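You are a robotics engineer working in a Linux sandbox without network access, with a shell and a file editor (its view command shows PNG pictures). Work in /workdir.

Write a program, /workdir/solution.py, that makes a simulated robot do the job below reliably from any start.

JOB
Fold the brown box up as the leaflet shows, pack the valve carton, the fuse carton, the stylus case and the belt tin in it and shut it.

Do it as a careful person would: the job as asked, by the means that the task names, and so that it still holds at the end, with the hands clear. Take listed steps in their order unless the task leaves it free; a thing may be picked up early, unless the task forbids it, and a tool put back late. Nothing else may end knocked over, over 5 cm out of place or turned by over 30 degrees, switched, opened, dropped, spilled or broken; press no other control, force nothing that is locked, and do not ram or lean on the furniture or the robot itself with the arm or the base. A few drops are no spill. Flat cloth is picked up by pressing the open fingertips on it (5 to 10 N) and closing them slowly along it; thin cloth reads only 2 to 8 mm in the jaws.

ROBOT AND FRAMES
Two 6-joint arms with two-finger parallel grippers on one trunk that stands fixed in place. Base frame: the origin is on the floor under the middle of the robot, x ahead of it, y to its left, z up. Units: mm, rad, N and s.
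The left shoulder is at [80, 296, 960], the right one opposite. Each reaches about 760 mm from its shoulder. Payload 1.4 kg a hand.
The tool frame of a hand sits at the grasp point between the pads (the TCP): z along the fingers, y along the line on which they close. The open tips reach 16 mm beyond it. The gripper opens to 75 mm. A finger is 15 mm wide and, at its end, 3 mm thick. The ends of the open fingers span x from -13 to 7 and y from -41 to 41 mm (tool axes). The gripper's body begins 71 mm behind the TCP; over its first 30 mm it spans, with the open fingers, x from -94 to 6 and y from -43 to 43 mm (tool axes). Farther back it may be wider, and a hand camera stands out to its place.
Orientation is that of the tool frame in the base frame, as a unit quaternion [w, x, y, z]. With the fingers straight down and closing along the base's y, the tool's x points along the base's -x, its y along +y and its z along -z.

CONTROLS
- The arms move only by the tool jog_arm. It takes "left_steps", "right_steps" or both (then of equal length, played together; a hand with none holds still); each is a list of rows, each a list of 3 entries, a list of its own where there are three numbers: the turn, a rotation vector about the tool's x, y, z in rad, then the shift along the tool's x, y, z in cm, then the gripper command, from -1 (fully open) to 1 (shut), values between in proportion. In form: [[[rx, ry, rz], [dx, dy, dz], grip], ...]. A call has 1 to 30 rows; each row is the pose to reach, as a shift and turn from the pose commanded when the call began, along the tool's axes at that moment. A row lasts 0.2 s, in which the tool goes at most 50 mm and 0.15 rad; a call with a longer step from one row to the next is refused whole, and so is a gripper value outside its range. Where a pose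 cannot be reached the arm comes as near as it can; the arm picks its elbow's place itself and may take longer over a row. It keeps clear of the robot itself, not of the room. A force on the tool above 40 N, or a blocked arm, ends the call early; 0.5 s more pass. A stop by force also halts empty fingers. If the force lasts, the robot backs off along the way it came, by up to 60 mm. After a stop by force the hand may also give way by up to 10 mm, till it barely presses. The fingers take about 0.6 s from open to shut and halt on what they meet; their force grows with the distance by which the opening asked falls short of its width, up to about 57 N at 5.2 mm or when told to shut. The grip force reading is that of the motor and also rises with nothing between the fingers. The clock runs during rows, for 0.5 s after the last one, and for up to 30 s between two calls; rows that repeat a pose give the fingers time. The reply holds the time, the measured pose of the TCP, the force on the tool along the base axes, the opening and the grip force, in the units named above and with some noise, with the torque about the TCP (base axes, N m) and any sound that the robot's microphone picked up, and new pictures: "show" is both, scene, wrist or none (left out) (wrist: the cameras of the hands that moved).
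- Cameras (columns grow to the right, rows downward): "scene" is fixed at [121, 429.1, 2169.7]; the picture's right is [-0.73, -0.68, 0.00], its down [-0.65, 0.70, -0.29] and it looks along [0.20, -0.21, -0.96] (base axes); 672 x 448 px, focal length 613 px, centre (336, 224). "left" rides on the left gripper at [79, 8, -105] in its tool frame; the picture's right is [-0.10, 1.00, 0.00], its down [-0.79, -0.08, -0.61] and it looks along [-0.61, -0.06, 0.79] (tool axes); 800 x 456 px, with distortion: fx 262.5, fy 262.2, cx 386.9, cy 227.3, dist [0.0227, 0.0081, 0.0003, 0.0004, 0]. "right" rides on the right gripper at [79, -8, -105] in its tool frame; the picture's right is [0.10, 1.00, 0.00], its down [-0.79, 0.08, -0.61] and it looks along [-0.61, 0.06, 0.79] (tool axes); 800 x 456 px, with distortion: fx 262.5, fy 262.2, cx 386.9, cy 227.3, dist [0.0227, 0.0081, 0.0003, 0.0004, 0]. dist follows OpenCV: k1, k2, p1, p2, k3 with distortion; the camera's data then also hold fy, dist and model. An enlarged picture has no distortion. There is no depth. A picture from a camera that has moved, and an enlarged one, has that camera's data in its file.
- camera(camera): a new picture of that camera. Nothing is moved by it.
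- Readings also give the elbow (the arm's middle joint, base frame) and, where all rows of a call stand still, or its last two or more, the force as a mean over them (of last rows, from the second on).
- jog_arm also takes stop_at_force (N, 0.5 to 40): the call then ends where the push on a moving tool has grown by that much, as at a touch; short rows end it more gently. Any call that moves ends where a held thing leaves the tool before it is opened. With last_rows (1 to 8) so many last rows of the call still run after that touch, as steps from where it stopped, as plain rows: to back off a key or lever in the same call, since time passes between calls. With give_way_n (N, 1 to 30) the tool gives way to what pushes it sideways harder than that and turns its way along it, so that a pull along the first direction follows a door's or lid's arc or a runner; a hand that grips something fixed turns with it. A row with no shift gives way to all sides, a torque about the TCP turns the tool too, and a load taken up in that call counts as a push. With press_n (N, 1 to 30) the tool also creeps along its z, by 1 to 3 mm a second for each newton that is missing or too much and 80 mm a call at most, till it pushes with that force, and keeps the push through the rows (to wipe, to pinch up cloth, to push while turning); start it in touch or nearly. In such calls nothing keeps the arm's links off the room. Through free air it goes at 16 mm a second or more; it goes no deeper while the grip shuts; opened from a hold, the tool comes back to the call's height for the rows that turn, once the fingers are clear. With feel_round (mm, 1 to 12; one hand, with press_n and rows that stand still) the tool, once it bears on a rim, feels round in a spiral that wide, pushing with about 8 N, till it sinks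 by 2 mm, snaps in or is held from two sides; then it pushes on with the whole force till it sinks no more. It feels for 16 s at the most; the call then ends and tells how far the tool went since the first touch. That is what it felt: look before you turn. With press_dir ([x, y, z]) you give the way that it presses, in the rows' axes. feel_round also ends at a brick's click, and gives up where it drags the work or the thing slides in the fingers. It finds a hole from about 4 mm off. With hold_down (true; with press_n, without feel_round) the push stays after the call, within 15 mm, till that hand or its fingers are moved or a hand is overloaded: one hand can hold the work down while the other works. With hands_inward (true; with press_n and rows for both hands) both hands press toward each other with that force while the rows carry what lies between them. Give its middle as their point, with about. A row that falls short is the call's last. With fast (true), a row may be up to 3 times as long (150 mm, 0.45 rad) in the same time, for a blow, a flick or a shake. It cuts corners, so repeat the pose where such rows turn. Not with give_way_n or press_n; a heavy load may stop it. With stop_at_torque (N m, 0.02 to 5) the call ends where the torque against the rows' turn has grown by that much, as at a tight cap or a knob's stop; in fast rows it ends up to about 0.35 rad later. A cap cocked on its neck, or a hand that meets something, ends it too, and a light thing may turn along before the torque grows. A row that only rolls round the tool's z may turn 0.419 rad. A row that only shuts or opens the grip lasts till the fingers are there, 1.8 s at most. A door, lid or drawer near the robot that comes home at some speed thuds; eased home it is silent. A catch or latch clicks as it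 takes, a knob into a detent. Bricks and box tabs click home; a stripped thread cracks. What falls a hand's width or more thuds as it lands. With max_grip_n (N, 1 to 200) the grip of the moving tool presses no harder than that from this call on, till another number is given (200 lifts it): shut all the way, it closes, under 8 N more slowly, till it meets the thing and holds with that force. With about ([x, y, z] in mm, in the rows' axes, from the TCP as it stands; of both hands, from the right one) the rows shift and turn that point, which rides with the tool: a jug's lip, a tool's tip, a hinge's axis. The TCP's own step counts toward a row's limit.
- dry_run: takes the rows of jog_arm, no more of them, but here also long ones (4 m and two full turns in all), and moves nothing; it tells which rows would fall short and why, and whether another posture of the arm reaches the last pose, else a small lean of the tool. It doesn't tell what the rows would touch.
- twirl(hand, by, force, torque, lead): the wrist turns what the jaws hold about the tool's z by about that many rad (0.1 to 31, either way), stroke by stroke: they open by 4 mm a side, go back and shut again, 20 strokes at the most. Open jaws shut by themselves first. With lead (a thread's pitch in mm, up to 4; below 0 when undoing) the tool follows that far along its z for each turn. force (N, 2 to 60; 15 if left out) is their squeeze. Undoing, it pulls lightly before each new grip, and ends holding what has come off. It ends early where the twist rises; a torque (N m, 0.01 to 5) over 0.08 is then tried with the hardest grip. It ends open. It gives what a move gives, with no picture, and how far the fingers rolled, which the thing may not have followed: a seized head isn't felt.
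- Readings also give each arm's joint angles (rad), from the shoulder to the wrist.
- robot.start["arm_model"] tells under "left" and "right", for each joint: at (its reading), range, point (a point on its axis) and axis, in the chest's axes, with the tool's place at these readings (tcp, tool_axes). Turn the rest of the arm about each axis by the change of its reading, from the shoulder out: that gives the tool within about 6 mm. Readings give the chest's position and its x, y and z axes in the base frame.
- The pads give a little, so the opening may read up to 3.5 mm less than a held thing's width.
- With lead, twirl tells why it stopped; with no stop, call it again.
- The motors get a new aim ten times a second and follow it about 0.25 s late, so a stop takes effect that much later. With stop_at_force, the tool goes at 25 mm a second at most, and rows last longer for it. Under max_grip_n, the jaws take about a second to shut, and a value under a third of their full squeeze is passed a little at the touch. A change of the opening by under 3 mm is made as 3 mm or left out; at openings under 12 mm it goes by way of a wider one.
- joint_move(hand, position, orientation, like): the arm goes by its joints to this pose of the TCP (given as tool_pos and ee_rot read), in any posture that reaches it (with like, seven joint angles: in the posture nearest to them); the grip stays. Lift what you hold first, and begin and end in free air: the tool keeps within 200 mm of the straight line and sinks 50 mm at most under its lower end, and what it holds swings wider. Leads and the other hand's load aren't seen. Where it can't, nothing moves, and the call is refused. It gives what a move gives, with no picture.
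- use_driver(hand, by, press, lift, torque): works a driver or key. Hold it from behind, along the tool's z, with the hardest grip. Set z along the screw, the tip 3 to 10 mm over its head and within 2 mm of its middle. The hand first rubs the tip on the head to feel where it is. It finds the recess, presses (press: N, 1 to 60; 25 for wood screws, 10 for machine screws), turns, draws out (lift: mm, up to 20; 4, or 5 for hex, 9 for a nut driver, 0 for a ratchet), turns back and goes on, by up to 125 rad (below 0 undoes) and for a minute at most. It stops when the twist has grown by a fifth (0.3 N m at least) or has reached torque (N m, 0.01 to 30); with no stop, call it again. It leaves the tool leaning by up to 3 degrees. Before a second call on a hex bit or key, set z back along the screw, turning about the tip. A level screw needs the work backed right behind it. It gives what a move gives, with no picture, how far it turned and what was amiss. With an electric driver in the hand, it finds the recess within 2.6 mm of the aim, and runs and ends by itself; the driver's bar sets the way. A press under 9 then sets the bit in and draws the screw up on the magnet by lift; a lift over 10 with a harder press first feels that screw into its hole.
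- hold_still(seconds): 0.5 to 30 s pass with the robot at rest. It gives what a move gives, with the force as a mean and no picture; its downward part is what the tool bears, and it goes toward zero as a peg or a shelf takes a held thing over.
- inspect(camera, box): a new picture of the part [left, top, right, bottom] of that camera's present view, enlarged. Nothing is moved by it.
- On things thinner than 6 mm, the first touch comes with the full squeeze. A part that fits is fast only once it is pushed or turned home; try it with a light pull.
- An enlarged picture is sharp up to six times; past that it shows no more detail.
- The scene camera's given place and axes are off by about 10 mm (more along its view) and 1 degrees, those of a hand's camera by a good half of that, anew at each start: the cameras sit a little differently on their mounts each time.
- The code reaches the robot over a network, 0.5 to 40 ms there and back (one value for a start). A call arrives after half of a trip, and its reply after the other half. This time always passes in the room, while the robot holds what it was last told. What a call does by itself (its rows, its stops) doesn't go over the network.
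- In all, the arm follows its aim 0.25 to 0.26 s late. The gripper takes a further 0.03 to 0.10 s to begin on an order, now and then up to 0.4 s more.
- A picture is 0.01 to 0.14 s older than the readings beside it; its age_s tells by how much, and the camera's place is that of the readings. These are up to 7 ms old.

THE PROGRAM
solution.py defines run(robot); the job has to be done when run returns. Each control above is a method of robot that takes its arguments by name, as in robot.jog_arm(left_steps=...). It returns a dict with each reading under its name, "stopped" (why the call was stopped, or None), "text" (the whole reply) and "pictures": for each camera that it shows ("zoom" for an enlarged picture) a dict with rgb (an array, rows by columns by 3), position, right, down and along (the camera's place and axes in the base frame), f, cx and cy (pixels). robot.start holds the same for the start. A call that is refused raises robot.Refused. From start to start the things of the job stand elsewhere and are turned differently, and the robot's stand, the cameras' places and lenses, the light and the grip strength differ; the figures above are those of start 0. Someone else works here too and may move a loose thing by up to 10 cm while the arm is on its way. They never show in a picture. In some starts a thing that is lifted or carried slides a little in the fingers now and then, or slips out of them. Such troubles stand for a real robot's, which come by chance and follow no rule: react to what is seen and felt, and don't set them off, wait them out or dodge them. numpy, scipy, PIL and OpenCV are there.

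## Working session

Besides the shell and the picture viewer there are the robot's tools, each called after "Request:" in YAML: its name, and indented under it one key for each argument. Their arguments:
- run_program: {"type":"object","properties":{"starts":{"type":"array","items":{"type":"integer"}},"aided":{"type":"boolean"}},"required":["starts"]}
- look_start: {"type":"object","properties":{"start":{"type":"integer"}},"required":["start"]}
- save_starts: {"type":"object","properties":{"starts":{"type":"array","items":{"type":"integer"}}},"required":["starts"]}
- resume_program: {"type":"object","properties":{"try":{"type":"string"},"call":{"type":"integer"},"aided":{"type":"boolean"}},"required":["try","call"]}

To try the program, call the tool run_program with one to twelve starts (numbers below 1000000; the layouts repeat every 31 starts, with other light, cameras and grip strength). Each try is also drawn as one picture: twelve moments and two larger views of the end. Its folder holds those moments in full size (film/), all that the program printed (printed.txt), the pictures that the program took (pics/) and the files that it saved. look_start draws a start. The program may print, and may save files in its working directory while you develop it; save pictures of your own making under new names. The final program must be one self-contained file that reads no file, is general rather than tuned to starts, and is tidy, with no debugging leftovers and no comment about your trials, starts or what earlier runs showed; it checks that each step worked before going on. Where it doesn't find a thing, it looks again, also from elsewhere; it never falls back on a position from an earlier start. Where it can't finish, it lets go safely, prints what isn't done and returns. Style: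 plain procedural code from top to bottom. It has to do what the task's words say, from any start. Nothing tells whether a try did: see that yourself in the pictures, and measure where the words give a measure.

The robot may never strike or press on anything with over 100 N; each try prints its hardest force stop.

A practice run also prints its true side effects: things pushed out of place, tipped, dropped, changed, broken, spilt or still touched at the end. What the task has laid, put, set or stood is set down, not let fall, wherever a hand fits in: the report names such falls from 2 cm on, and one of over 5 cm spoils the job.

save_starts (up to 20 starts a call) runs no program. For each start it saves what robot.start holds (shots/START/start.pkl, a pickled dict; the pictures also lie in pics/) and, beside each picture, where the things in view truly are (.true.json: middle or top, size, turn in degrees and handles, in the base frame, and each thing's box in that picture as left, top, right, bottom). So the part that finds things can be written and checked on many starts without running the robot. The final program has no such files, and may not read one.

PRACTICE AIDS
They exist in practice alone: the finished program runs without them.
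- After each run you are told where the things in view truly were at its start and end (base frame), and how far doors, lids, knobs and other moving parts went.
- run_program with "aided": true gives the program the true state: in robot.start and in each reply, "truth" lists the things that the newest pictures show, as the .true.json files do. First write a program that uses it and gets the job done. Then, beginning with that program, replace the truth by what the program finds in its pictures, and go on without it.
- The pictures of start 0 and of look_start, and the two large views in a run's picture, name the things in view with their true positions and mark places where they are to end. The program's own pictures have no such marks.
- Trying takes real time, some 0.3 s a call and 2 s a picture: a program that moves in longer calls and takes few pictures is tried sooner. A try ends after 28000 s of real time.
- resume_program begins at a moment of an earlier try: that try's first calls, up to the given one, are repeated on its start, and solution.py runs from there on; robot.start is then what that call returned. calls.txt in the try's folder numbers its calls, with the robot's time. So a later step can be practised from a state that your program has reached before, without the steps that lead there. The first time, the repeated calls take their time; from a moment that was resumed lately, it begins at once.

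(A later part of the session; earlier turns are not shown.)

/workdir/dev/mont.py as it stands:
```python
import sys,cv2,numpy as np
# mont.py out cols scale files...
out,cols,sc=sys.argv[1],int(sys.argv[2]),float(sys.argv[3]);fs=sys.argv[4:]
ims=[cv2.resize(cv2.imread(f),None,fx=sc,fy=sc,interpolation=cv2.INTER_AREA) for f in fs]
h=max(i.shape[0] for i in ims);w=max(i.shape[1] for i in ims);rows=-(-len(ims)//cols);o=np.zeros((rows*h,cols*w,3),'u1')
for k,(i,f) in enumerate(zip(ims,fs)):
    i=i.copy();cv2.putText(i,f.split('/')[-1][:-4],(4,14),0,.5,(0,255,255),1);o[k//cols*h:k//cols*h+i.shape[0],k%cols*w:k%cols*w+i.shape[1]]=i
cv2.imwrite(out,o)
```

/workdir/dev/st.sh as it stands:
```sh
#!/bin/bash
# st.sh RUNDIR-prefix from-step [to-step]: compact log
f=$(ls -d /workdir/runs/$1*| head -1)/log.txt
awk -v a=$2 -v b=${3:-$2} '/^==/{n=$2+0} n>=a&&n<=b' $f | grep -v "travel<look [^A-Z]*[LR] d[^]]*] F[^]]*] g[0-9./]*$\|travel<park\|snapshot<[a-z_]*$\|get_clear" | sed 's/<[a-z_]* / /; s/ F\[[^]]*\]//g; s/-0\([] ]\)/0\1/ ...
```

```bash
cd /workdir && cat src/d_survey.py
```

```text
# ---------------------------------------------------------------- calibration and the map of the table

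USUAL_ERRORS = np.array([0.5] * 3 + [2.5] * 3 + [15] * 3 + [5, 5, 8] + [0.5] * 3)
FLAT = {name: 0.0 for name in NAMES[1:]}
MAT_RIM = 28.0
MAP_CELL = 4.0
MAP_X, MAP_Y = np.meshgrid(np.arange(100, 900, MAP_CELL), np.arange(-600, 800, MAP_CELL), indexing='ij')


def small_motion(values):
    return pose(spin(np.radians(values[3:])), values[:3])


def snapshot(hand):
    """A picture, with the readings of both arms and the camera's nominal seat on the hand."""
    picture = ask('camera', camera=hand)['pictures'][hand]
    axes = Rotation.from_matrix(np.array([picture['right'], picture['down'], picture['along']]).T).as_matrix()
    return SimpleNamespace(hand=hand, picture=picture, joints={name: read_joints(name) for name in HANDS},
                           gaps={name: opening(name) for name in HANDS},
                           seat=inverse(read_pose(hand)) @ pose(axes, picture['position']))


def camera_pose(shot, errors):
    return tips_at(shot.hand, shot.joints[shot.hand], errors) @ shot.seat @ small_motion(errors[9:])


def view_of(shot):
    hands = {name: (tips_at(name, shot.joints[name]), shot.gaps[name]) for name in HANDS}
    return make_view(shot.picture, shot.hand, camera_pose(shot, S.errors[shot.hand]), hands)


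def fingertip_corners(shot, mount):
    corners = [(6, sign * (shot.gaps[shot.hand] / 2 + 1.1), 0) for sign in (-1, 1)]
    return moved(inverse(shot.seat @ small_motion(mount)), corners)


def find_fingertips(shots, view):
    """The pixels of the two open fingertips, which stay dark while the scene behind them changes."""
    bright = np.percentile([shot.picture['rgb'].max(2) for shot in shots], 70, axis=0).astype('f4')
    tips = []
    for column, row in np.rint(project(view, fingertip_corners(shots[0], np.zeros(6)))).astype(int):
        patch = cv2.resize(bright[row - 30:row + 45, column - 30:column + 31], None, fx=4, fy=4, interpolation=cv2.INTER_CUBIC)
        dark = patch < (np.percentile(patch[-60:], 12) + np.median(patch[:60])) / 2
        labels = cv2.connectedComponents(dark.astype('u1'))[1]
        rows, columns = np.nonzero(labels == np.bincount(labels[-8:][dark[-8:]], minlength=1).argmax())
        top = rows < rows.min() + 10
        tips.append((np.array([columns[top].mean(), rows[top].mean()]) + 0.5) / 4 + [column - 30.5, row - 30.5])
    return np.array(tips)


def solve_calibration(shots, fingertips, moved_at):
    """The errors of arms and cameras, and the blank's pose (anew from shot moved_at on), that suit the shots."""
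    def misfit(values):
        arms = dict(zip(HANDS, values[:30].reshape(2, 15)))
        errors = [values[:30] / np.tile(USUAL_ERRORS, 2), (values[30:33] - values[33:]) / 100]
        for hand, q in S.first_joints.items():
            errors.append((tips_at(hand, q, arms[hand]) - as_read(hand, q))[:3, 3] / 5)
        for index, shot in enumerate(shots):
            blank = on_table(*(values[30:33] if index < moved_at else values[33:]))
            error = inverse(camera_pose(shot, arms[shot.hand]) @ shot.seen) @ blank
            error = shot.weights @ np.r_[error[:3, 3], np.degrees(spin_of(error[:3, :3]))]
            errors.append(error / (1 + error @ error / 100) ** 0.4)
        for hand, (shot, view, pixels) in fingertips.items():
            errors.append((project(view, fingertip_corners(shot, arms[hand][9:])) - pixels).ravel())
        return np.concatenate(errors)

    start = [S.errors[hand] for hand in HANDS] + [planar(S.box)] * 2
    return least_squares(misfit, np.concatenate(start), loss='soft_l1', f_scale=3, max_nfev=12, ftol=1e-3)


def calibrate(shots, fingertips):
    best = solve_calibration(shots, fingertips, 0)
    if best.cost > 4 * len(shots) + 30:
        other = min((solve_calibration(shots, fingertips, k) for k in range(1, len(shots))), key=lambda fit: fit.cost, default=best)
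        best = other if other.cost < best.cost - 20 else best
    for hand, values in zip(HANDS, best.x[:30].reshape(2, 15)):
        S.errors[hand] = values
        S.aim[hand] = way(tips_at(hand, S.joints[hand]), S.aim[hand].gap)
    S.box = on_table(*best.x[33:])
    return best.cost


def sight_blank(hand, searches, least):
    """A shot in which the flat blank matches by least or more, with its pose in the camera and how sure that is."""
    shot, fits = snapshot(hand), []
    view = view_of(shot)
    for reach, swing, step in searches:
        guess = search_pose(view, S.box, FLAT, reach, swing, step)
        fits.append(fit_box(view, guess, FLAT, {}, [30, 30, 30, 5, 5, 8], (24, 24, 16, 12, 8, 5, 4, 3, 3)[0 if step > 5 else 3:]))
        if fits[-1].match > 0.6 and fits[-1].support > 80:
            break
    fit = max(fits, key=lambda fit: fit.match * fit.support)
    if fit.match < least or fit.support < 80:
        return None
    _, points, axes = linkage(hand, shot.joints[hand])
    play_of_joints = np.c_[np.cross(axes, fit.box[:3, 3] - points) @ fit.box[:3, :3], np.degrees(axes @ fit.box[:3, :3])]
    spread = 0.0025 ** 2 * play_of_joints.T @ play_of_joints + np.linalg.inv(fit.known) + np.diag([0.2] * 3 + [0.003] * 3)
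    shot.seen, shot.weights = inverse(view.pose) @ fit.box, np.linalg.cholesky(np.linalg.inv(spread)).T
    S.box = on_table(*planar(fit.box))
    return shot


def viewpoint(hand, target, roll=0, lean=0, sideways=0, height=180):
    """A reachable pose from which the hand's camera sees the target in the free part of its picture."""
    azimuth = outward(hand, target)
    for extra in (0, -8, 8, -16, 16, -24, -32, -40):
        T = turn(heading(azimuth), sideways) @ hand_pose(ZERO, azimuth + 180 + roll, lean + extra, azimuth)
        eye, ray = moved(T, [79, 0, -121]), T[:3, :3] @ [-sin(20), 0, cos(20)]
        T = shift(target - eye + ray * (TABLE + height + eye[2] - target[2]) / ray[2]) @ T
        ahead = moved(T, np.vstack(hand_parts(OPEN)))[:, 0]
        T = shift(X * max(190 - ahead.min(), min(0, S.farthest - ahead.max()))) @ T
        if joints_for(hand, T)[1] > 0.1:
            return T
    return None


def find_blank():
    """The first sight of the blank, from high up and from several places if need be."""
    for y, roll in ((170, 0), (260, 45), (60, -45), (330, 0), (0, 0)):
        S.box = on_table(450, y, 0)
        travel('left', viewpoint('left', S.box[:3, 3], roll, height=270), OPEN, 220, WORLD)
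        shot = sight_blank('left', [(200, 65, 10)], 0.6)
        if shot:
            return shot
    raise Setback('the flat box was not found')


def take_calibration_shots(hand, shots, fingertips, postures):
    for roll, lean, sideways, height in postures:
        own = [shot for shot in shots if shot.hand == hand]
        T = viewpoint(hand, moved(S.box, [0, 10 + 40 * SIDE[hand], 0]), roll, lean, sideways, height)
        if T is not None:
            travel(hand, T, OPEN, 130, WORLD)
            shot = sight_blank(hand, [(80, 10, 8) if len(own) < 2 else (24, 4, 4), (140, 40, 10)], 0.6 if len(shots) < 4 else 0.45)
            if shot:
                shots.append(shot)
                calibrate(shots, fingertips)
    own = [shot for shot in shots if shot.hand == hand]
    if len(own) < 4:
        raise Setback(f'the {hand} camera saw the flat box too seldom')
    fingertips[hand] = (own[0], view_of(own[0]), find_fingertips(own, view_of(own[0])))
    calibrate(shots, fingertips)


def table_picture(shots):
    """The table from above, put together from the shots, in colours against that of the mat, which is noted."""
    layers, greys = [], {hand: [] for hand in HANDS}
    for shot in shots:
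        view = view_of(shot)
        cells = np.dstack([MAP_X, MAP_Y, MAP_X * 0 + TABLE])
        pixels = project(view, moved(inverse(view.pose), cells))
        blank = np.zeros(MAP_X.shape, 'u1')
        for panel in PANELS.values():
            corners = moved(view.pose @ shot.seen, np.c_[panel.outline, np.zeros(len(panel.outline))])
            cv2.fillPoly(blank, [np.rint(map_cell(corners)).astype('i4')], 1)
        apart = cv2.distanceTransform(1 - blank, cv2.DIST_L2, 3) * MAP_CELL
        steep = np.linalg.norm(cells - view.pose[:3, 3], axis=2) < 2.6 * (view.pose[2, 3] - TABLE)
        shows = (lookup(view.room, pixels) > 8) & steep
        colour = lookup(cv2.GaussianBlur(view.rgb, (0, 0), 1), pixels) + 3
        round_blank = colour[shows & (apart > 8) & (apart < 40)]
        brown = round_blank[:, 0] / round_blank[:, 2]
        greys[shot.hand].append(np.median(round_blank[brown <= np.median(brown)], 0))
        colour = colour / greys[shot.hand][-1]
        colour[apart < 9] = 1
        layers.append(np.ma.array(colour, mask=np.repeat(~shows[..., None], 3, 2)))
    S.grey = {hand: np.median(greys[hand], 0) for hand in HANDS}
    return np.ma.median(np.ma.array(layers), 0).filled(np.nan)


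def map_cell(points):
    return np.stack([points[..., 1] - MAP_Y[0, 0], points[..., 0] - MAP_X[0, 0]], -1) / MAP_CELL


def border_of_mat(brown, places, low, high):
    """Between low and high, the place at which the wooden rim gives way to the mat; a row of brown to each place."""
    step = np.nanmean(np.nan_to_num(np.roll(brown, 2, 0) + np.roll(brown, 4, 0) - np.roll(brown, -2, 0) - np.roll(brown, -4, 0)), 1)
    sharp = np.nan_to_num(np.roll(brown, 1, 0) - np.roll(brown, -1, 0)).mean(1)
    return places[np.argmax((step + sharp) * (places > low) * (places < high))]


def foot_of_leaflet(colour):
    """The middle and the azimuth of the line along which the leaflet stands on the mat."""
    light = np.nan_to_num(np.clip(colour[..., 2], 1, 1.6), nan=1)
    x, y = np.mgrid[520:860:4, -100:480:20].reshape(2, -1, 1)
    along, best = np.linspace(-200, 200, 30), (-np.inf,)
    for yaw in range(-24, 25, 2):
        line = np.dstack([x - along * sin(yaw), y + along * cos(yaw)])
        step = sum(np.sign(k) * lookup(light, map_cell(line + [k, 0])) for k in (-12, -5, 5, 12)).mean(1)
        best = max(best, (step.max(), x[step.argmax(), 0], y[step.argmax(), 0], yaw))
    return best[1:]


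def distance_from(mask):
    """How far each cell of the map lies outside the mask; below 0 inside it."""
    outside, inside = (cv2.distanceTransform(cells.astype('u1'), cv2.DIST_L2, 5) for cells in (~mask, mask))
    return (outside - inside - 0.5 * np.sign(outside - inside)) * MAP_CELL


def map_table(colour):
    """Finds the table's near and left edge, and how far each place is from the board and from the leaflet."""
    x, y, _ = planar(S.box)
    brown = np.clip(np.log(colour[..., 0] / colour[..., 2]) / 0.5, 0, 1)
    near = border_of_mat(brown[:, abs(MAP_Y[0] - y - 60) < 260], MAP_X[:, 0], 180, x - 60)
    left = -border_of_mat(brown[(MAP_X[:, 0] > near) & (MAP_X[:, 0] < near + 340), ::-1].T, -MAP_Y[0, ::-1], -760, -y - 200)
    S.near_edge, S.left_edge = near - MAT_RIM, left + MAT_RIM
    foot_x, foot_y, yaw = foot_of_leaflet(colour)
    behind = (MAP_X - foot_x) * cos(yaw) + (MAP_Y - foot_y) * sin(yaw)
    S.from_leaflet = distance_from((behind > 0) & (abs(MAP_Y - foot_y) < 240))
    S.farthest = foot_x - 215 * abs(sin(yaw)) - 20
    wood = (np.nan_to_num(brown, nan=1) > 0.55) | (np.nanmax(abs(np.log(np.nan_to_num(colour, nan=1))), 2) > 0.7)
    wood &= (MAP_X > near + 6) & (MAP_Y < y - 100) & (behind < -10)
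    wood = cv2.morphologyEx(wood.astype('u1'), cv2.MORPH_OPEN, np.ones((4, 4), 'u1'))
    board = np.maximum.accumulate(wood[:, ::-1], 1)[:, ::-1] > 0
    first = np.searchsorted(MAP_X[:, 0], near + 12)
    board[first - 12:first] = board[first]
    S.from_board = distance_from(board)


def survey():
    for hand in HANDS:
        anchor(hand, rest_pose(hand))
    shots, fingertips = [find_blank()], {}
    calibrate(shots, fingertips)
    S.farthest = moved(S.box, EDGES.point)[:, 0].max()
    take_calibration_shots('left', shots, fingertips, [(-80, -10, 0, 230), (80, -10, 0, 230), (95, 0, -25, 130),
                                                       (20, -35, 0, 130), (-95, 0, 25, 130), (0, 22, 0, 130),
                                                       (-30, -15, -35, 120), (30, -15, 35, 120)])
    park('left')
    take_calibration_shots('right', shots, fingertips, [(0, 0, 0, 250), (-75, -20, 0, 220), (75, -20, 0, 220),
                                                        (90, -45, 0, 120), (0, -10, 0, 130), (-30, -25, 30, 130),
                                                        (40, -25, -30, 130)])
    park('right')
    map_table(table_picture(shots))
    return True
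```

```bash
cd /workdir && python3 dev/mont.py /tmp/m.png 2 0.8 runs/101_start62/pics/649_right.png runs/101_start62/pics/651_right.png runs/101_start62/pics/653_right.png runs/101_start62/pics/643_right.png; dev/st.sh 101_start62 13 13 | head -30 | cut -c1-200
```

```text
== 13 pack the stylus case
   PLAN [413 152 -10] margin 5 worth -12 
   GRIP slant 38 z [62 -14 -78] margin 26
#593 travel R d[1 -2 -4] g74 
   SPOT stylus case [0.8] [573 -34 100] err [2 -10 0 4]
   GRIP slant 48 z [74 -12 -66] margin 18
#595 travel R d[-2 0 -3] g74 
   SPOT stylus case [0.54] [579 -50 108] err [8 -26 0 12]
   !! While trying to pack the stylus case: the stylus case lies where the hand cannot take it
   fit match 0.73 support 143 doubt 0.2 {}
   LOOK [415 144 -10] err [1 -6 0] WT80/86 IW99/95
   PLAN [415 144 -10] margin 6 worth -12 
   !! While trying to pack the stylus case: the stylus case lies where the hand cannot take it
   fit match 0.79 support 151 doubt 0.2 {}
   LOOK [415 144 -10] err [2 -6 0] WT80/86 IW99/95
   PLAN [415 144 -10] margin 7 worth -12 
   !! While trying to pack the stylus case: the stylus case lies where the hand cannot take it
   fit match 0.76 support 142 doubt 0.2 {}
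   LOOK [415 144 -10] err [1 -6 0] WT80/86 IW99/95
   PLAN [415 144 -10] margin 6 worth -12 
   !! While trying to pack the stylus case: the stylus case lies where the hand cannot take it
   fit match 0.80 support 152 doubt 0.2 {}
   LOOK [415 144 -10] err [1 -6 0] WT80/86 IW99/95
   PLAN [415 144 -10] margin 6 worth -12 
   !! While trying to pack the stylus case: the stylus case lies where the hand cannot take it
   fit match 0.73 support 140 doubt 0.2 {}
   LOOK [415 144 -10] err [1 -6 0] WT80/86 IW99/95
   PLAN [415 144 -10] margin 6 worth -12 
   !! While trying to pack the stylus case: the stylus case lies where the hand cannot take it
   fit match 0.77 support 147 doubt 0.2 {}
```

View /tmp/m.png

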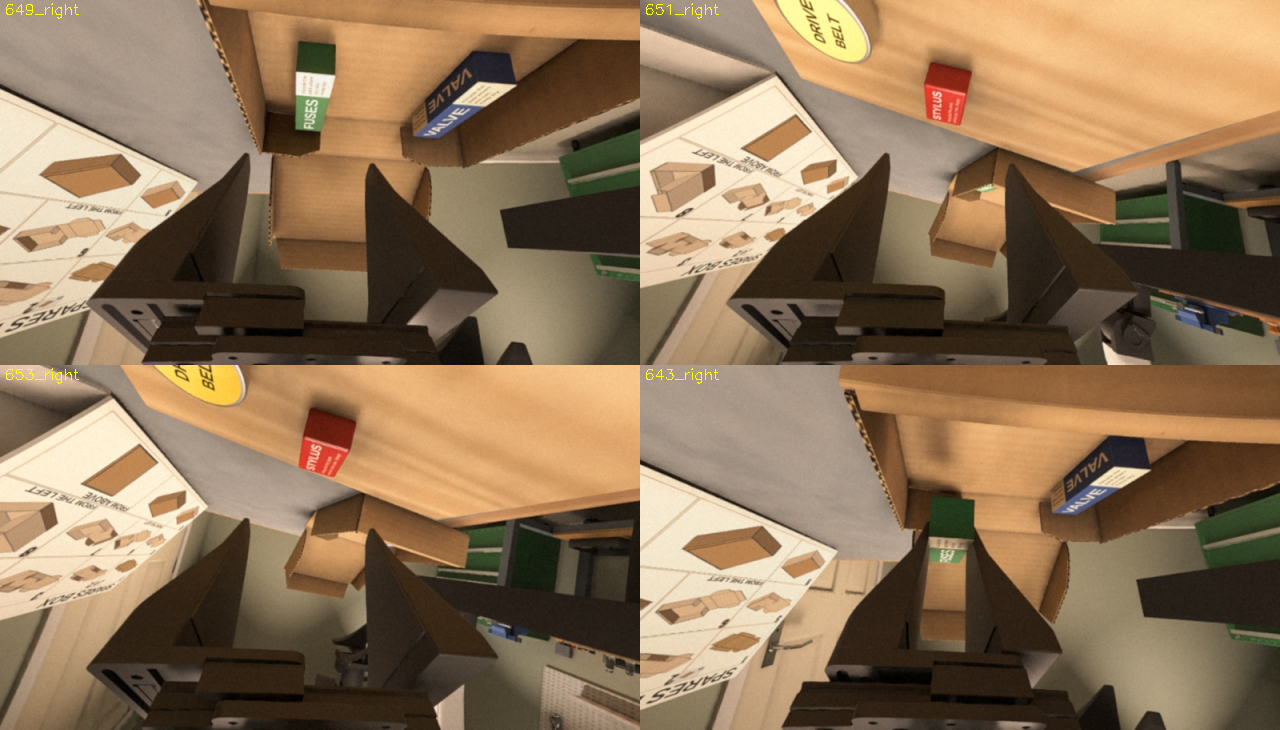

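```bash
cd /workdir && for r in 62 83 92; do echo "--- $r"; grep -n -B7 -A2 "STOP" runs/101_start$r/log.txt | grep -v "fit match" | cut -c1-210; done
```

```text
--- 62
82-   LOOK [391 289 -10] err [-0 -3 0]
83-== 2 fold the right side up
84-   PLAN [391 289 -10] margin 24 worth 0 90
85-#71 travel<raise_flap L d[-0 -0 -2] F[2 -1 1] g75.0/0
86-#72 land<raise_flap L d[-2 -2 -4] F[1 -0 17] g74.5/0
87-#73 pry<raise_flap L d[-0 -1 -4] F[6 -0 17] g70.1/15 brown[393 289 741 -10 0] RS2
88-#74 pry<raise_flap L d[2 -3 -4] F[5 -0 18] g64.0/5 brown[389 290 741 -11 0]
89:#75 pry<raise_flap L d[6 0 7] F[2 0 -0] g54.4/0 brown[387 291 742 -11 0] RS-1 STOP stopped in row 9 (left hand): the force on the tool passed its limit at 40 N (th
90-   !! While trying to fold the right side up: a move ended early: stopped in row 9 (left hand): the force on the tool passed its limit at 40 N (the readings are from after the stop); the commanded pose is no
91-#76 get_clear R d[-0 0 0] F[0 0 0] g75.0/0
--- 83
106-#90 snapshot<look
108-   LOOK [397 304 -10] err [-2 -6 -0]
109-   PLAN [397 304 -10] margin 24 worth 0 90
110-#91 travel<raise_flap L d[1 -0 -2] F[0 0 1] g74.5/0
111-#92 land<raise_flap L d[-1 -2 -2] F[-3 -0 19] g74.3/0
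112-#93 pry<raise_flap L d[-1 -1 -2] F[5 0 16] g64.6/12
113:#94 pry<raise_flap L d[-7 1 24] F[1 -0 -0] g41.6/0 brown[385 313 742 -11 0] RS31 STOP stopped in row 14 (left hand): the force on the tool passed its limit at 40 N (t
114-   !! While trying to fold the right side up: a move ended early: stopped in row 14 (left hand): the force on the tool passed its limit at 40 N (the readings are from after the stop); the commanded pose is 
115-#95 get_clear R d[-0 -0 0] F[-0 -0 0] g75.1/0
--
344-#289 travel<look L d[-0 1 -2] F[-2 0 0] g75.1/0
345-#290 snapshot<look
347-   LOOK [456 142 -13] err [1 -7 -0] LW33/28
348-   PLAN [456 142 -13] margin 26 worth 0 270
349-#291 travel<fold_flap L d[-2 -2 -3] F[-0 0 -0] g59.6/0
350:#292 fold_flap<flatten_wing L d[5 0 3] F[-4 -3 1] g2.2/30 brown[463 148 742 -14 0] LW66 STOP stopped in row 19 (left hand): the force on the tool passed its limit at 40 N (t
351-   !! While trying to fold the left wing: a move ended early: stopped in row 19 (left hand): the force on the tool passed its limit at 40 N (the readings are from after the stop); the commanded pose is now 
352-#293 get_clear R d[0 -0 -0] F[1 -0 0] g74.5/0
--- 92
49-#45 raise_flap<fold_flap L d[1 1 3] F[4 0 -2] g74.4/0
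50-#46 travel<look L d[0 0 -1] F[-1 1 -1] g74.4/0
51-#47 snapshot<look
53-   LOOK [419 113 -19] err [-1 -0 0]
54-   PLAN [419 113 -19] margin 24 worth 0 270
55-#48 travel<fold_flap L d[-2 3 1] F[-0 -1 1] g59.6/0
56:#49 fold_flap L d[-0 0 -14] F[-0 -0 2] g12.6/6 brown[432 104 741 -19 0] LS39 STOP stopped in row 13 (left hand): the force on the tool passed its limit at 40 N (t
57-   !! While trying to fold the left side up: a move ended early: stopped in row 13 (left hand): the force on the tool passed its limit at 40 N (the readings are from after the stop); the commanded pose is no
58-#50 get_clear R d[-0 -0 0] F[0 -0 -0] g75.1/0 brown[443 101 742 -19 0] LS25
```

```bash
cd /workdir && sed -n 1,215p src/f_fold.py
```

```text
# ---------------------------------------------------------------- sides, wings and the lid's flap

# For each flap: a point on its crease, its length, the angle to fold it to, how often, and the least rest wanted.
FLAPS = {'left side': ((-96.5, 0), 48, 138, 3, 71), 'right side': ((96.5, 0), 48, 138, 3, 71),
         'left lid wing': ((-92.2, 193), 41, 128, 1, 55), 'right lid wing': ((92.2, 193), 41, 128, 1, 55),
         'lid flap': ((-10, 246), 39.6, 110, 1, 44)}
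RAISED, SQUARE = 22, 88


def flap(name, side):
    """A flap as the left hand works on it, with its camera to one side or the other along the crease."""
    crease, length, top, times, rest = FLAPS[name]
    out = PANELS[name].out
    return SimpleNamespace(name=name, crease=np.r_[crease, 0], length=length, top=top, times=times, rest=rest, out=out,
                           outward=heading(out), camera_side=out + 90 * side, side=side)


def on_base(f, depth):
    """A point of the panel that carries the flap, that far from the crease."""
    return (f.crease - depth * f.outward)[:2]


def near_flap(f):
    return 0.5 * f.crease[:2] + [0, 0.25 * f.crease[1]]


def pinned(f, depth, lean, gap, press=0, push=0, height=2.8, asked=None, share=1.0, **pace):
    """The inner fingertip on the base, depth from the crease, and the hand leaning over the base."""
    middle = f.crease + f.outward * (gap / 2 * cos(lean) - depth) + Z * (height + gap / 2 * sin(lean))
    return way(hand_pose(middle, f.camera_side, lean, f.out + 180), gap if asked is None else asked,
               -press * Z - push * f.outward, [0, -f.side * gap / 2 * share, 0], **pace)


def pinned_to(f, depth, out, height, press, **options):
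    """As pinned, with the outer fingertip that far out from the crease and that high."""
    return pinned(f, depth, atan2(height - 2.8, out + depth), min(OPEN, np.hypot(out + depth, height - 2.8)), press, **options)


def land(f, depth, lean, press, share):
    move('left', [pinned(f, depth, lean, OPEN, height=8, stride=12), pinned(f, depth, lean, OPEN, height=6, rows=2),
                  pinned(f, depth, lean, OPEN, 0, height=2, rows=2), pinned(f, depth, lean, OPEN, 3, 0, 2, share=share, rows=2),
                  pinned(f, depth, lean, OPEN, press, share=share, rows=4)])


def gap_at_edge(f, depth, angle, lean):
    """The opening at a lean, when the flap's edge, met at angle, stays on the same spot of the outer finger."""
    spot = (depth + f.length * cos(angle)) * sin(2.5) + f.length * sin(angle) * cos(2.5)
    now = lean + np.degrees(np.arcsin(min(1, (spot + depth * sin(lean)) / f.length)))
    return depth * cos(lean) + f.length * cos(now - lean), now


def pry(f, depth, angle, tilt, press):
    """With the base pinned, the outer finger catches the flap's edge and the hand tilts; gives the likely rest.

    A finger that sticks on the table short of the edge is eased and drawn in harder.
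    """
    def pinching(lean, press, **options):
        return pinned(f, depth, lean, gap_at_edge(f, depth, angle, lean)[0], press, 3, asked=0, **options)

    gap = gap_at_edge(f, depth, angle, -2.5)[0]
    move('left', [pinching(-2.5, press, share=0.5, rows=rows) for rows in (1, 4)], grip=12)
    if opening('left') > gap + 0.5:
        move('left', [pinned(f, depth, -2.5, OPEN, 11, share=0.4, rows=2)]
             + [pinned(f, depth, -2.5, gap - 5, force, 3, share=0.5, rows=rows) for force, rows in ((11, 2), (11, 5), (press, 3))], grip=35)
    gap, now = gap_at_edge(f, depth, angle, tilt)
    move('left', [pinching(4, press, rows=6)] + [pinching(lean, press) for lean, in ramp(5, (4, tilt))]
         + [pinching(tilt + 1, press - 3, rows=2), pinned(f, depth, tilt, gap, 9, rows=2), pinned(f, depth, tilt - 8, OPEN, 7, rows=3),
            pinned(f, depth, -2.5, OPEN, 6, share=0.5, rows=4)], grip=12)
    return 0.57 * (now - 9)


def by_faces(f, angle, radius):
    """The flap, standing at angle, between the fingers, whose tips are radius from the crease."""
    tips = f.crease + HALF_CARD * Z + radius * (Z * sin(angle) + f.outward * cos(angle))
    return hand_pose(tips, f.camera_side, angle - 90, f.out + 180)


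def scoop(f, angle, lean):
    """The waypoints that take the outer finger under the raised edge and shut the jaws, and the radius of the grip."""
    depth = min(18, (f.length * sin(angle) - 1.5) / cos(lean))
    up, across = f.outward * sin(lean) + Z * cos(lean), Z * sin(lean) - f.outward * cos(lean)

    def at(now, gap, off=ZERO):
        edge = f.crease + f.length * (f.outward * cos(now) + Z * sin(now))
        return hand_pose(edge - depth * up + across * gap / 2 + off, f.camera_side, lean, f.out)

    def needed(now):
        return (depth * cos(now + lean) + 2.8) / sin(now + lean)

    path = [way(at(angle, 60, 14 * f.outward + 35 * Z), 60), way(at(angle, 60, 14 * f.outward + 8 * Z), 60, stride=12),
            way(at(angle, 60, 10 * f.outward), 60, rows=2), way(at(angle, needed(angle) + 8), needed(angle) + 8, rows=6)]
    path += [way(at(now, needed(now)), needed(now) - 3 if needed(now) > 11 else 0) for now in np.linspace(angle, 90 - lean, 7)]
    return path + [way(by_faces(f, 90 - lean, f.length - depth), 0)], f.length - depth


def raise_flap(name):
    """Pries a flat flap up until it stays high enough for a finger to get under it."""
    if S.angles[name] >= RAISED:
        return True
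    depth = min(27, OPEN - FLAPS[name][1] - 7)
    wishes = [plan([pinned(f, depth, -2.5, OPEN), pinned(f, depth, 34, 45), pinned(f, depth, -2.5, OPEN, height=30)]
                   + scoop(f, 24, 15)[0][1::5], rests=[on_base(f, depth - 8), on_base(f, 60)], flap=f)
              for f in (flap(name, 1), flap(name, -1))]
    f = arrange(wishes, near_flap(wishes[0].flap)).flap
    park('right')
    travel('left', pinned(f, depth, -2.5, OPEN, height=30).pose, OPEN)
    angle = max(0, S.angles[name])
    for tilt in (18, 32) if angle < 8 else (35,):
        land(f, depth, -2.5, 19, 0.4)
        angle = pry(f, depth, angle, tilt, 19)
    move('left', [pinned(f, depth, -2.5, OPEN, height=4, rows=3), pinned(f, depth, -2.5, OPEN, height=45)])
    S.angles[name] = min(angle, RAISED - 4)
    look(focus=near_flap(f), doubtful={name: (0, 60)})
    return S.angles[name] >= RAISED


def fold_flap(name):
    """Takes a raised flap by its faces and bends it well past upright, so that it stays up."""
    if S.angles[name] >= FLAPS[name][4]:
        return True
    if not raise_flap(name):
        return False
    angle = S.angles[name]
    wishes = [plan(scoop(f, angle, min(lean, 88 - angle))[0][::2], rests=[on_base(f, 50)], worth=worth, flap=f, lean=min(lean, 88 - angle))
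              for lean, worth in ((20, 0), (14, -8)) for f in (flap(name, 1), flap(name, -1))]
    chosen = arrange(wishes, near_flap(wishes[0].flap))
    f, (path, radius) = chosen.flap, scoop(chosen.flap, S.angles[name], chosen.lean)
    park('right')
    travel('left', path[0].pose, 60)
    S.angles[name] = min(angle, RAISED - 4)
    move('left', path[1:])
    clamp('left', 1, 5, name)
    loose = 82 if f.times > 1 else 72
    move('left', [way(by_faces(f, loose, radius), rows=2)])
    S.angles[name] = loose
    arrange([plan([way(by_faces(f, now, reach), 30) for now, reach in ((f.top, radius), (110, radius), (loose, radius + 35))],
                  rests=[on_base(f, 110)])], held=way(by_faces(f, loose, radius), 0))
    for _ in range(f.times):
        move('left', [way(by_faces(f, now, radius)) for now in [*np.arange(loose + 3, f.top, 6.5), f.top, f.top]])
        move('left', [way(by_faces(f, now, radius)) for now in [*np.arange(f.top, loose, -6.5), loose]])
    leave_hold('left', 30, 35)
    S.angles[name] = f.rest + 6
    look(focus=near_flap(f), doubtful={name: (15, 100)})
    return S.angles[name] >= f.rest


def flattening(f, angle, depth=46, press=19):
    """The waypoints along which the outer finger lays a wing flat on the lid, and those that let it up again."""
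    down = []
    for now, lean in [(angle, 6)] + ramp(8, (angle, 120), (6, 31)):
        gap = depth * cos(lean) + f.length * cos(now - lean) if now - lean < 90 else depth * sin(now) / sin(now - lean)
        down.append(pinned(f, depth, lean, min(gap, OPEN), press, 4))
    down += [pinned_to(f, depth, 25 * cos(now) + 1.4 * sin(now), 1.4 + 25 * sin(now) - 1.4 * cos(now), press, push=4) for now in (130, 140, 150)]
    down += [pinned_to(f, depth + 3, -26, 9, press, share=0), pinned_to(f, depth + 10, -27, 6, press, share=-0.5),
             pinned_to(f, depth + 10, -27, 4, press + 2, share=-1, rows=3)]
    up = [pinned_to(f, depth + 5, -26, 9, press, share=0)]
    up += [pinned_to(f, depth, out, height, 0.8 * press) for out, height in ((-22, 13), (-14, 21), (-4, 24), (8, 22))]
    return down, up + [pinned(f, depth, 8, 72, 0.6 * press, rows=3)]


def flatten_wing(name):
    """Creases a wing flat onto the lid; it then stands square by itself and goes into the box with the lid."""
    if S.angles[name] >= SQUARE:
        return True
    if not fold_flap(name):
        return False
    wishes = [plan([pinned(f, 46, 6, OPEN, height=48)] + flattening(f, 65)[0][::4], rests=[on_base(f, 5), on_base(f, 70)], flap=f)
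              for f in (flap(name, 1), flap(name, -1))]
    f = arrange(wishes, near_flap(wishes[0].flap)).flap
    angle = S.angles[name]
    first = min(46, 63 - f.length * cos(angle))
    park('right')
    travel('left', pinned(f, first, 6, OPEN, height=48).pose, OPEN)
    move('left', [pinned(f, first, 6, OPEN, height=9, stride=12), pinned(f, 46, 6, OPEN, height=8, rows=3)])
    for _ in range(3 if angle < 80 else 2):
        land(f, 46, 6, 19, 1)
        for path in flattening(f, angle):
            move('left', path)
        angle = max(angle, 85)
    move('left', [pinned(f, 46, 8, 72, rows=2), pinned(f, 46, 8, 72, height=55, stride=15)])
    S.angles[name] = 92
    look(focus=near_flap(f), doubtful={name: (50, 115)})
    return S.angles[name] >= SQUARE


# ---------------------------------------------------------------- the ears

EARS = {'left front ear': (-1, -1), 'right front ear': (1, -1), 'right back ear': (1, 1), 'left back ear': (-1, 1)}
EAR_TOP, EAR_REST = 140, 68


def ear_grip(name, angle):
    """An ear, turned inward by angle, between the fingers, which come down along its side."""
    x_sign, y_sign = EARS[name]
    up, inward = np.array([x_sign * cos(84), 0, sin(84)]), np.array([-x_sign * sin(84), 0, cos(84)])
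    along = y_sign * Y * cos(angle) + inward * sin(angle)
    tips = np.array([96.5 * x_sign, 65.8 * y_sign, HALF_CARD]) + 23 * up + (32 if x_sign < 0 else 42) * along
    return pose(np.c_[x_sign * along, np.cross(-up, x_sign * along), -up], tips)


def fold_ear(name):
    first = float(np.clip(S.angles[name], 0, 80))
    take_hold('left', ear_grip(name, first), 36, 1, 5, name)
    for start in (first, 80, 80):
        move('left', [way(ear_grip(name, angle)) for angle in [*np.arange(start + 6, EAR_TOP, 6), EAR_TOP, EAR_TOP]])
        move('left', [way(ear_grip(name, angle)) for angle in np.arange(EAR_TOP, 79, -6)])
    leave_hold('left', 30)
    S.angles[name] = 77


def fold_ears():
    """The right hand holds the blank down by its front end while the left one turns each ear inward."""
    open_ears = [name for name in EARS if S.angles[name] < EAR_REST]
    if not open_ears:
        return True
```

```bash
cd /workdir && cat dev/sub.py && cat dev/hooks.py && cat src/e_plan.py
```

```text
def sub(f,a,b):
    s=open('/workdir/'+f).read(); assert s.count(a)==1,(f,a,s.count(a)); open('/workdir/'+f,'w').write(s.replace(a,b))
def span(f,a,b,new):
    s=open('/workdir/'+f).read(); i=s.index(a); j=s.index(b,i+1) if b else len(s); open('/workdir/'+f,'w').write(s[:i]+new+s[j:])
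# ======== development only
import pickle, time, traceback, sys, zlib, base64
np.set_printoptions(precision=0, suppress=True, linewidth=200)
D = SimpleNamespace(calls=0, truth={}, seen={}, t0=time.time(), step=-1, first=0, last=99, states={}, log=open('log.txt', 'w'), views=[], rows=0, tries=12)
SHORT = dict(zip(NAMES[1:], 'FW WT IW BW LID FL LS LB LF LW RS RB RF RW'.split()))
_ask, _run, _attempt, _look, _arrange, _calibrate, _table_picture, _match_box = ask, run, attempt, look, arrange, calibrate, table_picture, match_box
D.spots, D.pics = [], {}
def keep(view):
    if D.calls not in D.pics: D.pics[D.calls] = (cv2.imencode('.jpg', view.rgb.astype('u1')[..., ::-1], [1, 96])[1], view.hand, view.focal, view.centre, view.dist)
def log(*a): _print(*a, file=D.log, flush=True)
def nums(v): return '[' + ' '.join(f'{x:.0f}' for x in v) + ']'
def ask(control, **k):
    D.calls += 1
    r = _ask(control, **k); s = ''
    for t in r.get('truth', []):
        D.truth[t['name']] = t; n = t['name'][10:]
        if n in SHORT and abs(t['now'] - D.seen.get(n, 0)) > 1.5: D.seen[n] = t['now']; s += f" {SHORT[n]}{t['now']:.0f}"
        if n not in SHORT and 'centre' in t and t['name'] != 'brown box inside':
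            c = np.r_[t['centre'], t.get('yaw', 0), t.get('tilt', 0)]
            if abs(c - D.seen.get(t['name'], c if t['name'] != 'brown box' else 0)).max() > 1.5: s += f" {t['name'].split()[0]}{nums(c)}"; D.seen[t['name']] = c
            D.seen.setdefault(t['name'], c)
    names = [f for f in (sys._getframe(i).f_code.co_name for i in range(1, 8) if i < len(traceback.extract_stack())) if f not in ('ask', 'send', 'play', 'move', 'attempt', 'run', '<module>', '<listcomp>')]
    R = getattr(S, 'box', WORLD)[:3, :3].T
    for h in HANDS:
        if h + '_steps' in k: s = f" {h[0].upper()} d{nums(R @ (true_pose(h) - S.aim[h].pose)[:3, 3])} F{nums(R @ r[h + '_contact_force'])} g{opening(h)}/{squeeze(h):.0f}" + s
    if r.get('heard'): s += f" HEARD {r['heard']}"
    if r.get('stopped'): s += f" STOP {r['stopped'][:80]}"
    log(f"#{D.calls} {'<'.join(names[:2])}{s}")
    return r
def match_box(view, angles, doubtful, *a):
    fit = _match_box(view, angles, doubtful, *a)
    log(f'   fit match {fit.match:.2f} support {fit.support} doubt {fit.place_doubt:.1f}', {SHORT[n]: (round(fit.angles[n]), round(float(fit.doubt[n]), 1)) for n in doubtful})
    keep(view); D.views.append((D.calls, view.pose, S.box, dict(angles), doubtful, {h: (true_pose(h), opening(h)) for h in HANDS}, dict(D.truth)))
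    return fit
def look(*a, **k):
    _look(*a, **k); b = D.truth.get('brown box'); s = ''
    if b:
        s = 'err ' + nums(planar(S.box) - planar(on_table(*b['centre'][:2], b['yaw']) @ shift([0, 1.9, 0])))
        s += ''.join(f" {SHORT[n]}{S.angles[n]:.0f}/{D.seen[n]:.0f}" for n in D.seen if n in SHORT and abs(S.angles[n] - D.seen[n]) > 3)
    log('   LOOK', nums(planar(S.box)), s); D.states[f'c{D.calls}'] = state()
_after = look_after_setback
def look_after_setback(*a):
    _after(*a); D.left -= 1
    if D.left <= 0: raise RuntimeError('dev: enough tries')
_print = print
def print(*a): log('   !!', *a); _print(*a)
def arrange(w, *a, **k):
    c = _arrange(w, *a, **k); log('   PLAN', nums(planar(S.box)), f'margin {margins(planar(S.box)[None], c)[0]:.0f} worth {c.worth}', getattr(getattr(c, 'flap', 0), 'camera_side', '')); return c
def state(): return zlib.compress(pickle.dumps(({k: v for k, v in vars(S).items() if k != 'robot' and k != 'reading'}, D.calls, D.seen, {k: v for k, v in S.reading.items() if k not in ('pictures', 'truth')})))
def attempt(what, *a):
    D.step += 1
    if not D.first <= D.step <= D.last: return True
    D.states[D.step] = state(); log(f'== {D.step} {what}'); c = D.calls
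    D.left = D.tries; D.name = a[0].__name__
    ok = _attempt(what, *a); D.states[D.step + 1] = state(); D.summary.append(f'{D.step}:{D.calls - c}' + ('' if ok else ' FAILED')); return ok
_spot_thing, _choose_grip = spot_thing, choose_grip
def spot_thing(view, name, *a):
    D.spots.append((D.calls, name, a, view.pose, S.box, S.grey, {h: (true_pose(h), opening(h)) for h in HANDS}, dict(D.truth))); keep(view)
    F = sightings(view, THINGS[name], *a); ok = _spot_thing(view, name, *a); t = D.truth.get(name); s = ''
    if ok and t: p = planar(S.places[name]); s = 'err ' + nums([*(p[:2] - t['centre'][:2]), S.places[name][2, 3] + THINGS[name].height / 2 - t['centre'][2], (p[2] - t.get('yaw', 0) + 90) % 180 - 90])
    log('   SPOT', name, [round(float(f[0]), 2) for f in F], nums(planar(S.places[name])) if ok else 'none', s); return ok
def choose_grip(name, gap, liked):
    T, slant = _choose_grip(name, gap, liked); log(f'   GRIP slant {slant} z {nums(100 * T[:3, 2])} margin {grip_margin(name, S.places[name] @ T, gap):.0f}'); return T, slant
def calibrate(shots, tips):
    D.cost = _calibrate(shots, tips); return D.cost
def table_picture(shots):
    c = _table_picture(shots); log('   CAL', len(shots), f'cost {D.cost:.0f}', *[S.errors[h].round(1).tolist() for h in HANDS]); np.save('map.npy', c.astype('f2')); return c
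def run(robot):
    D.summary = []
    try: _run(robot)
    except Exception: print(traceback.format_exc()[-900:] if 'dev: enough' not in traceback.format_exc()[-30:] else 'enough tries')
    pickle.dump((D.states, D.views, D.spots, D.pics), open('states.pkl', 'wb'))
    print(' '.join(D.summary), f'real {time.time()-D.t0:.0f}s cpu {time.process_time():.0f}s')
NEW_STATE = {'failed_grips': []}
# ---------------------------------------------------------------- keeping track of the box, and placing it for a step

PLACES = np.mgrid[250:581:12, -20:421:12, -80:61:7].reshape(3, -1).T.astype(float)
BALANCE = [(-22, 25), (22, 25), (-22, 85), (22, 85)]
AMPLE = 26.0
LOCKED = {'front wall': 89.5, 'wall top': 80, 'inner wall': 99, 'left side': 88.6, 'right side': 88.6, 'left front ear': 89.6,
          'right front ear': 89.6}


def box_corners():
    frames = panel_frames(S.angles)
    return np.vstack([moved(frame, np.c_[panel.outline, np.full(len(panel.outline), HALF_CARD)])
                      for frame, panel in zip(frames, PANELS.values())])


def clear_height():
    return max(95, box_corners()[:, 2].max() + 45)


def match_box(view, given, doubtful, reach, swing, step):
    """The fit of the box to a view, after a search for its pose and for the angles of the doubtful panels."""
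    box, angles = search_pose(view, S.box, given, reach, swing, step), dict(given)
    slack = {name: 10 if name in doubtful else 4 for name in angles
             if name in doubtful or (angles[name] > 3 and angles[name] != LOCKED.get(name))}
    box = fit_box(view, box, angles, {}, [10, 10, 3, 0.5, 0.5, 3], (8, 5)).box
    for name, (low, high) in doubtful.items():
        angles[name] = search_angle(view, box, angles, name, low, high)
    fit = fit_box(view, box, angles, slack, [10, 10, 3, 0.5, 0.5, 3], (7, 5, 4, 3, 3))
    fit.angles = {name: fit.angles[name] if fit.doubt.get(name, 9) < 3 else given[name] for name in given}
    fit.unsure = {name: span for name, span in doubtful.items() if fit.doubt[name] >= 3}
    return fit


def see_box(view, guesses):
    """The best fit of the box to a view, whose pose and angles are then taken on; None if none is good."""
    for search in ((16, 4, 4), (130, 40, 8)):
        fits = [match_box(view, {**S.angles, **angles}, ranges, *search) for angles, ranges in guesses]
        fit = max(fits, key=lambda fit: fit.match * fit.support ** 0.15)
        if fit.match > 0.5 and fit.support > (20 if fit.match > 0.75 else 35) and fit.place_doubt < 1.8:
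            S.box, S.angles = on_table(*planar(fit.box)), fit.angles
            return fit
    return None


def look(focus=(0, 20), doubtful=None, guesses=None):
    """Finds the box's pose and its panels' angles anew, with the left hand's camera.

    doubtful gives a range for each angle that may have changed much. guesses, where the box may be in one of several
    states, gives for each its angles and its doubtful ones.
    """
    guesses, placed = guesses or [({}, doubtful or {})], False
    park('right')
    for roll, extra in ((0, 0), (65, 20), (-65, 20), (0, 90), (40, 100)):
        T = viewpoint('left', moved(S.box, [*focus, 0]), roll, height=max(160, clear_height() + 10) + extra)
        if T is None:
            continue
        travel('left', T, OPEN, frame=WORLD)
        fit = see_box(view_of(snapshot('left')), guesses)
        if fit:
            guesses, placed = [({}, fit.unsure)], True
            if not fit.unsure:
                return
    if not placed:
        raise Setback('the box was not made out')


def room_round(T, gap, held=None):
    """How far a hand at T, in the box frame, keeps from the edges of all panels but a held one and what that carries."""
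    frames = panel_frames(S.angles)[EDGES.panel]
    points = moved(inverse(T), np.einsum('nij,nj->ni', frames[:, :3, :3], EDGES.point) + frames[:, :3, 3])
    points = points[~CARRIES[NAMES.index(held)][EDGES.panel]] if held else points
    return min((points @ planes[:, :3].T + planes[:, 3]).max(1).min() for planes in (ConvexHull(part).equations for part in hand_parts(gap)))


def off_fixtures(points):
    """How far points keep from the leaflet and from the robot's stand and shoulders."""
    x, y, height = np.moveaxis(points - TABLE * Z, -1, 0)
    return np.min([lookup(S.from_leaflet, map_cell(points)) - 12, np.maximum(x - 172, height - 140),
                   np.hypot(x - 60, abs(y) - 300) - 95], 0).min(-1)


def clearance(points):
    """How far points keep from those, and from the board and the things on it."""
    board, height = lookup(S.from_board, map_cell(points)), points[..., 2] - TABLE
    off_board = np.minimum(np.maximum(board - 3, 3 * (height - 13)), np.maximum(board + 22, 3 * (height - 32)))
    return np.minimum(off_board.min(-1), off_fixtures(points))


def placed_at(boxes, points):
    return np.asarray(points, float) @ np.swapaxes(boxes[:, :3, :3], 1, 2) + boxes[:, None, :3, 3]


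def footing(boxes, rests):
    """How far within the table's edges these points of the box are."""
    points = placed_at(boxes, [(x, y, 0) for x, y in rests])
    return np.minimum(points[..., 0] - S.near_edge, S.left_edge - points[..., 1]).min(-1) - 6


def leeway(boxes, hand, point):
    """The margin that a waypoint has at each of these poses of the box, of reach and of clearance, in mm."""
    T = boxes @ point.pose
    corners = np.vstack(hand_parts(point.gap or 0)[:3] + [CAMERA])
    return np.minimum(200 * (joints_for(hand, T)[1] - 0.02), clearance(placed_at(T, corners)))


def plan(left=(), right=(), rests=(), worth=0, **choices):
    """What a step asks of the box's place: the hands' waypoints, and the points that must lie on the table."""
    return SimpleNamespace(ways=[('left', point) for point in left] + [('right', point) for point in right],
                           rests=BALANCE + list(rests), worth=worth, **choices)


def margins(places, wish):
    boxes = on_table(*places.T)
    margin = np.minimum(footing(boxes, wish.rests), AMPLE)
    alive = np.flatnonzero(margin > -15)
    margin[alive] = np.minimum(margin[alive], clearance(placed_at(boxes[alive], box_corners())) + 4)
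    for hand, point in wish.ways:
        alive = alive[margin[alive] > -15]
        margin[alive] = np.minimum(margin[alive], leeway(boxes[alive], hand, point))
    return margin


def best_place(wishes, turnable):
    """The wish and the place for the box that leave the widest margin for the shortest way."""
    here = planar(S.box)
    far, twist = np.hypot(*(PLACES - here)[:, :2].T), abs(PLACES[:, 2] - here[2])
    keep = turnable | (twist < 3.6 + 0.08 * far)
    places, cost = PLACES[keep], (far / 30 + twist / 10 + abs(PLACES[:, 2] + 10) / 8)[keep]
    corners = box_corners()
    tightest = min(3, clearance(placed_at(S.box[None], corners))[0] - 1)
    best = (-np.inf, None, None, None)
    for wish in wishes:
        if wish.worth + AMPLE > best[0]:
            margin = margins(places, wish)
            score = np.where(margin > -15, margin - cost + wish.worth, -np.inf)
            for index in np.argsort(-score)[:200]:
                on_the_way = on_table(*(here + np.outer([0.2, 0.4, 0.6, 0.8], places[index] - here)).T)
                if score[index] > best[0] and clearance(placed_at(on_the_way, corners)).min() > tightest:
                    best = (score[index], wish, places[index], margin[index])
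    return best[1:]


def stations_to(place, share, stride):
    """The box's poses on that share of the way to a place."""
    here = planar(S.box)
    goal = here + share * (place - here)
    count = 1 + int(max(np.hypot(*(goal - here)[:2]) / stride, abs(goal - here)[2] / (stride / 4.5)))
    return on_table(*np.linspace(here, goal, count + 1).T)


def slide_to(place, T, share):
    """With the left hand holding the box at T, takes the box that share of the way to a place."""
    stations = stations_to(place, share, 18)
    move('left', [way(box @ T) for box in [*stations, stations[-1]]], frame=WORLD)
    S.box = stations[-1]


def drag_to(place, T, share):
    """With the left hand's fingertips pressed on the flat box at T, drags it that share of the way to a place."""
    stations = inverse(S.box) @ stations_to(place, share, 30)
    travel('left', backed_out(T, 42), OPEN)
    move('left', [way(raised(T, 6), stride=10), way(T, rows=2), way(T, force=-8 * Z, rows=4)])
    follow('left', [(way(box @ T, force=-8 * Z), unit(stations[-1][:3, 3])) for box in stations[1:]], 4, 10)
    move('left', [way(stations[-1] @ T, rows=4), way(raised(stations[-1] @ T, 30))])
    S.box = S.box @ stations[-1]


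def reachable_share(hand, place, points):
    """How much of the way to a place the hand can follow the box, and its least margin on that stretch."""
    here, shares = planar(S.box), np.linspace(0, 1, 11)
    boxes = on_table(*(here + np.outer(shares, place - here)).T)
    margin = np.minimum.accumulate(np.min([leeway(boxes, hand, point) for point in points], 0))
    return (shares[margin > 0][-1], margin[margin > 0][-1]) if margin[0] > 0 else (0, 0)


def side_grip(name, angle, y=0, camera_side=90, slant=0):
    """A side between the fingers, when it stands at this angle."""
    side = PANELS[name]
    return turn(side.axis, angle - 90, side.crease) @ slanted(hand_pose([side.crease[0], y, 23], camera_side), slant)


def take_hold(hand, T, gap, least, most, what):
    travel(hand, backed_out(T, 42), gap)
    move(hand, [way(T, stride=12), way(T)])
    clamp(hand, least, most, what)


def leave_hold(hand, gap, length=45):
    let_go(hand, gap)
    move(hand, [way(backed_out(aim(hand), length), stride=15)])


def move_box(place):
    """Takes the box to a place or toward it, by a side that is up or by pressing on its floor; tells if it could."""
    park('right')
    sides = [name for name in ('left side', 'right side') if S.angles[name] > 55]
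    grips = [(side_grip(name, S.angles[name], y, side, slant), 32, name) for slant in (0, 20, -15) for name in sides
             for side, y in ((90, -15), (270, 0))]
    if not S.packed:
        grips += [(hand_pose([0, 10, 2.8], 180, lean, 180) @ turn(Z, roll), OPEN, None) for lean in (0, 15, 30) for roll in (0, 90)]
    best = (0, -np.inf)
    for rank, (T, gap, side) in enumerate(grips):
        if min(room_round(backed_out(T, back), gap, side) for back in (0, 42)) > 4:
            share, margin = reachable_share('left', place, [way(T, gap), way(backed_out(T, 45), gap)])
            best = max(best, (share * (1 if side else 0.6), min(margin, AMPLE) - rank, share, T, side), key=lambda option: option[:2])
    if best[0] == 0:
        return False
    share, T, side = best[2:]
    if side:
        take_hold('left', T, 32, 1, 5, side)
        slide_to(place, T, share)
        leave_hold('left', 30)
    else:
        drag_to(place, T, share)
    return True


def arrange(wishes, focus=(0, 20), held=None):
    """Gets the box to a place where one of the wishes can be met, and gives that wish; held is a waypoint that holds it."""
    enough = 14
    for _ in range(4):
        here = [margins(planar(S.box)[None], wish)[0] for wish in wishes]
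        chosen = max(range(len(wishes)), key=lambda k: here[k] + wishes[k].worth * (here[k] > 4) - 99 * (here[k] <= 4))
        if here[chosen] + wishes[chosen].worth >= enough:
            return wishes[chosen]
        wish, place, margin = best_place(wishes, held is not None or S.angles['left side'] > 55)
        if wish is None or margin + wish.worth < here[chosen] + wishes[chosen].worth + 5:
            break
        if here[chosen] > 0 and (abs(place - planar(S.box)) < [8, 8, 3]).all():
            break
        enough = min(8, margin / 2) + wish.worth
        if held:
            slide_to(place, held.pose, reachable_share('left', place, [held])[0])
        elif move_box(place):
            look(focus=focus)
        else:
            break
    if here[chosen] < -6:
        raise Setback('there is no room for the next step')
    return wishes[chosen]
```

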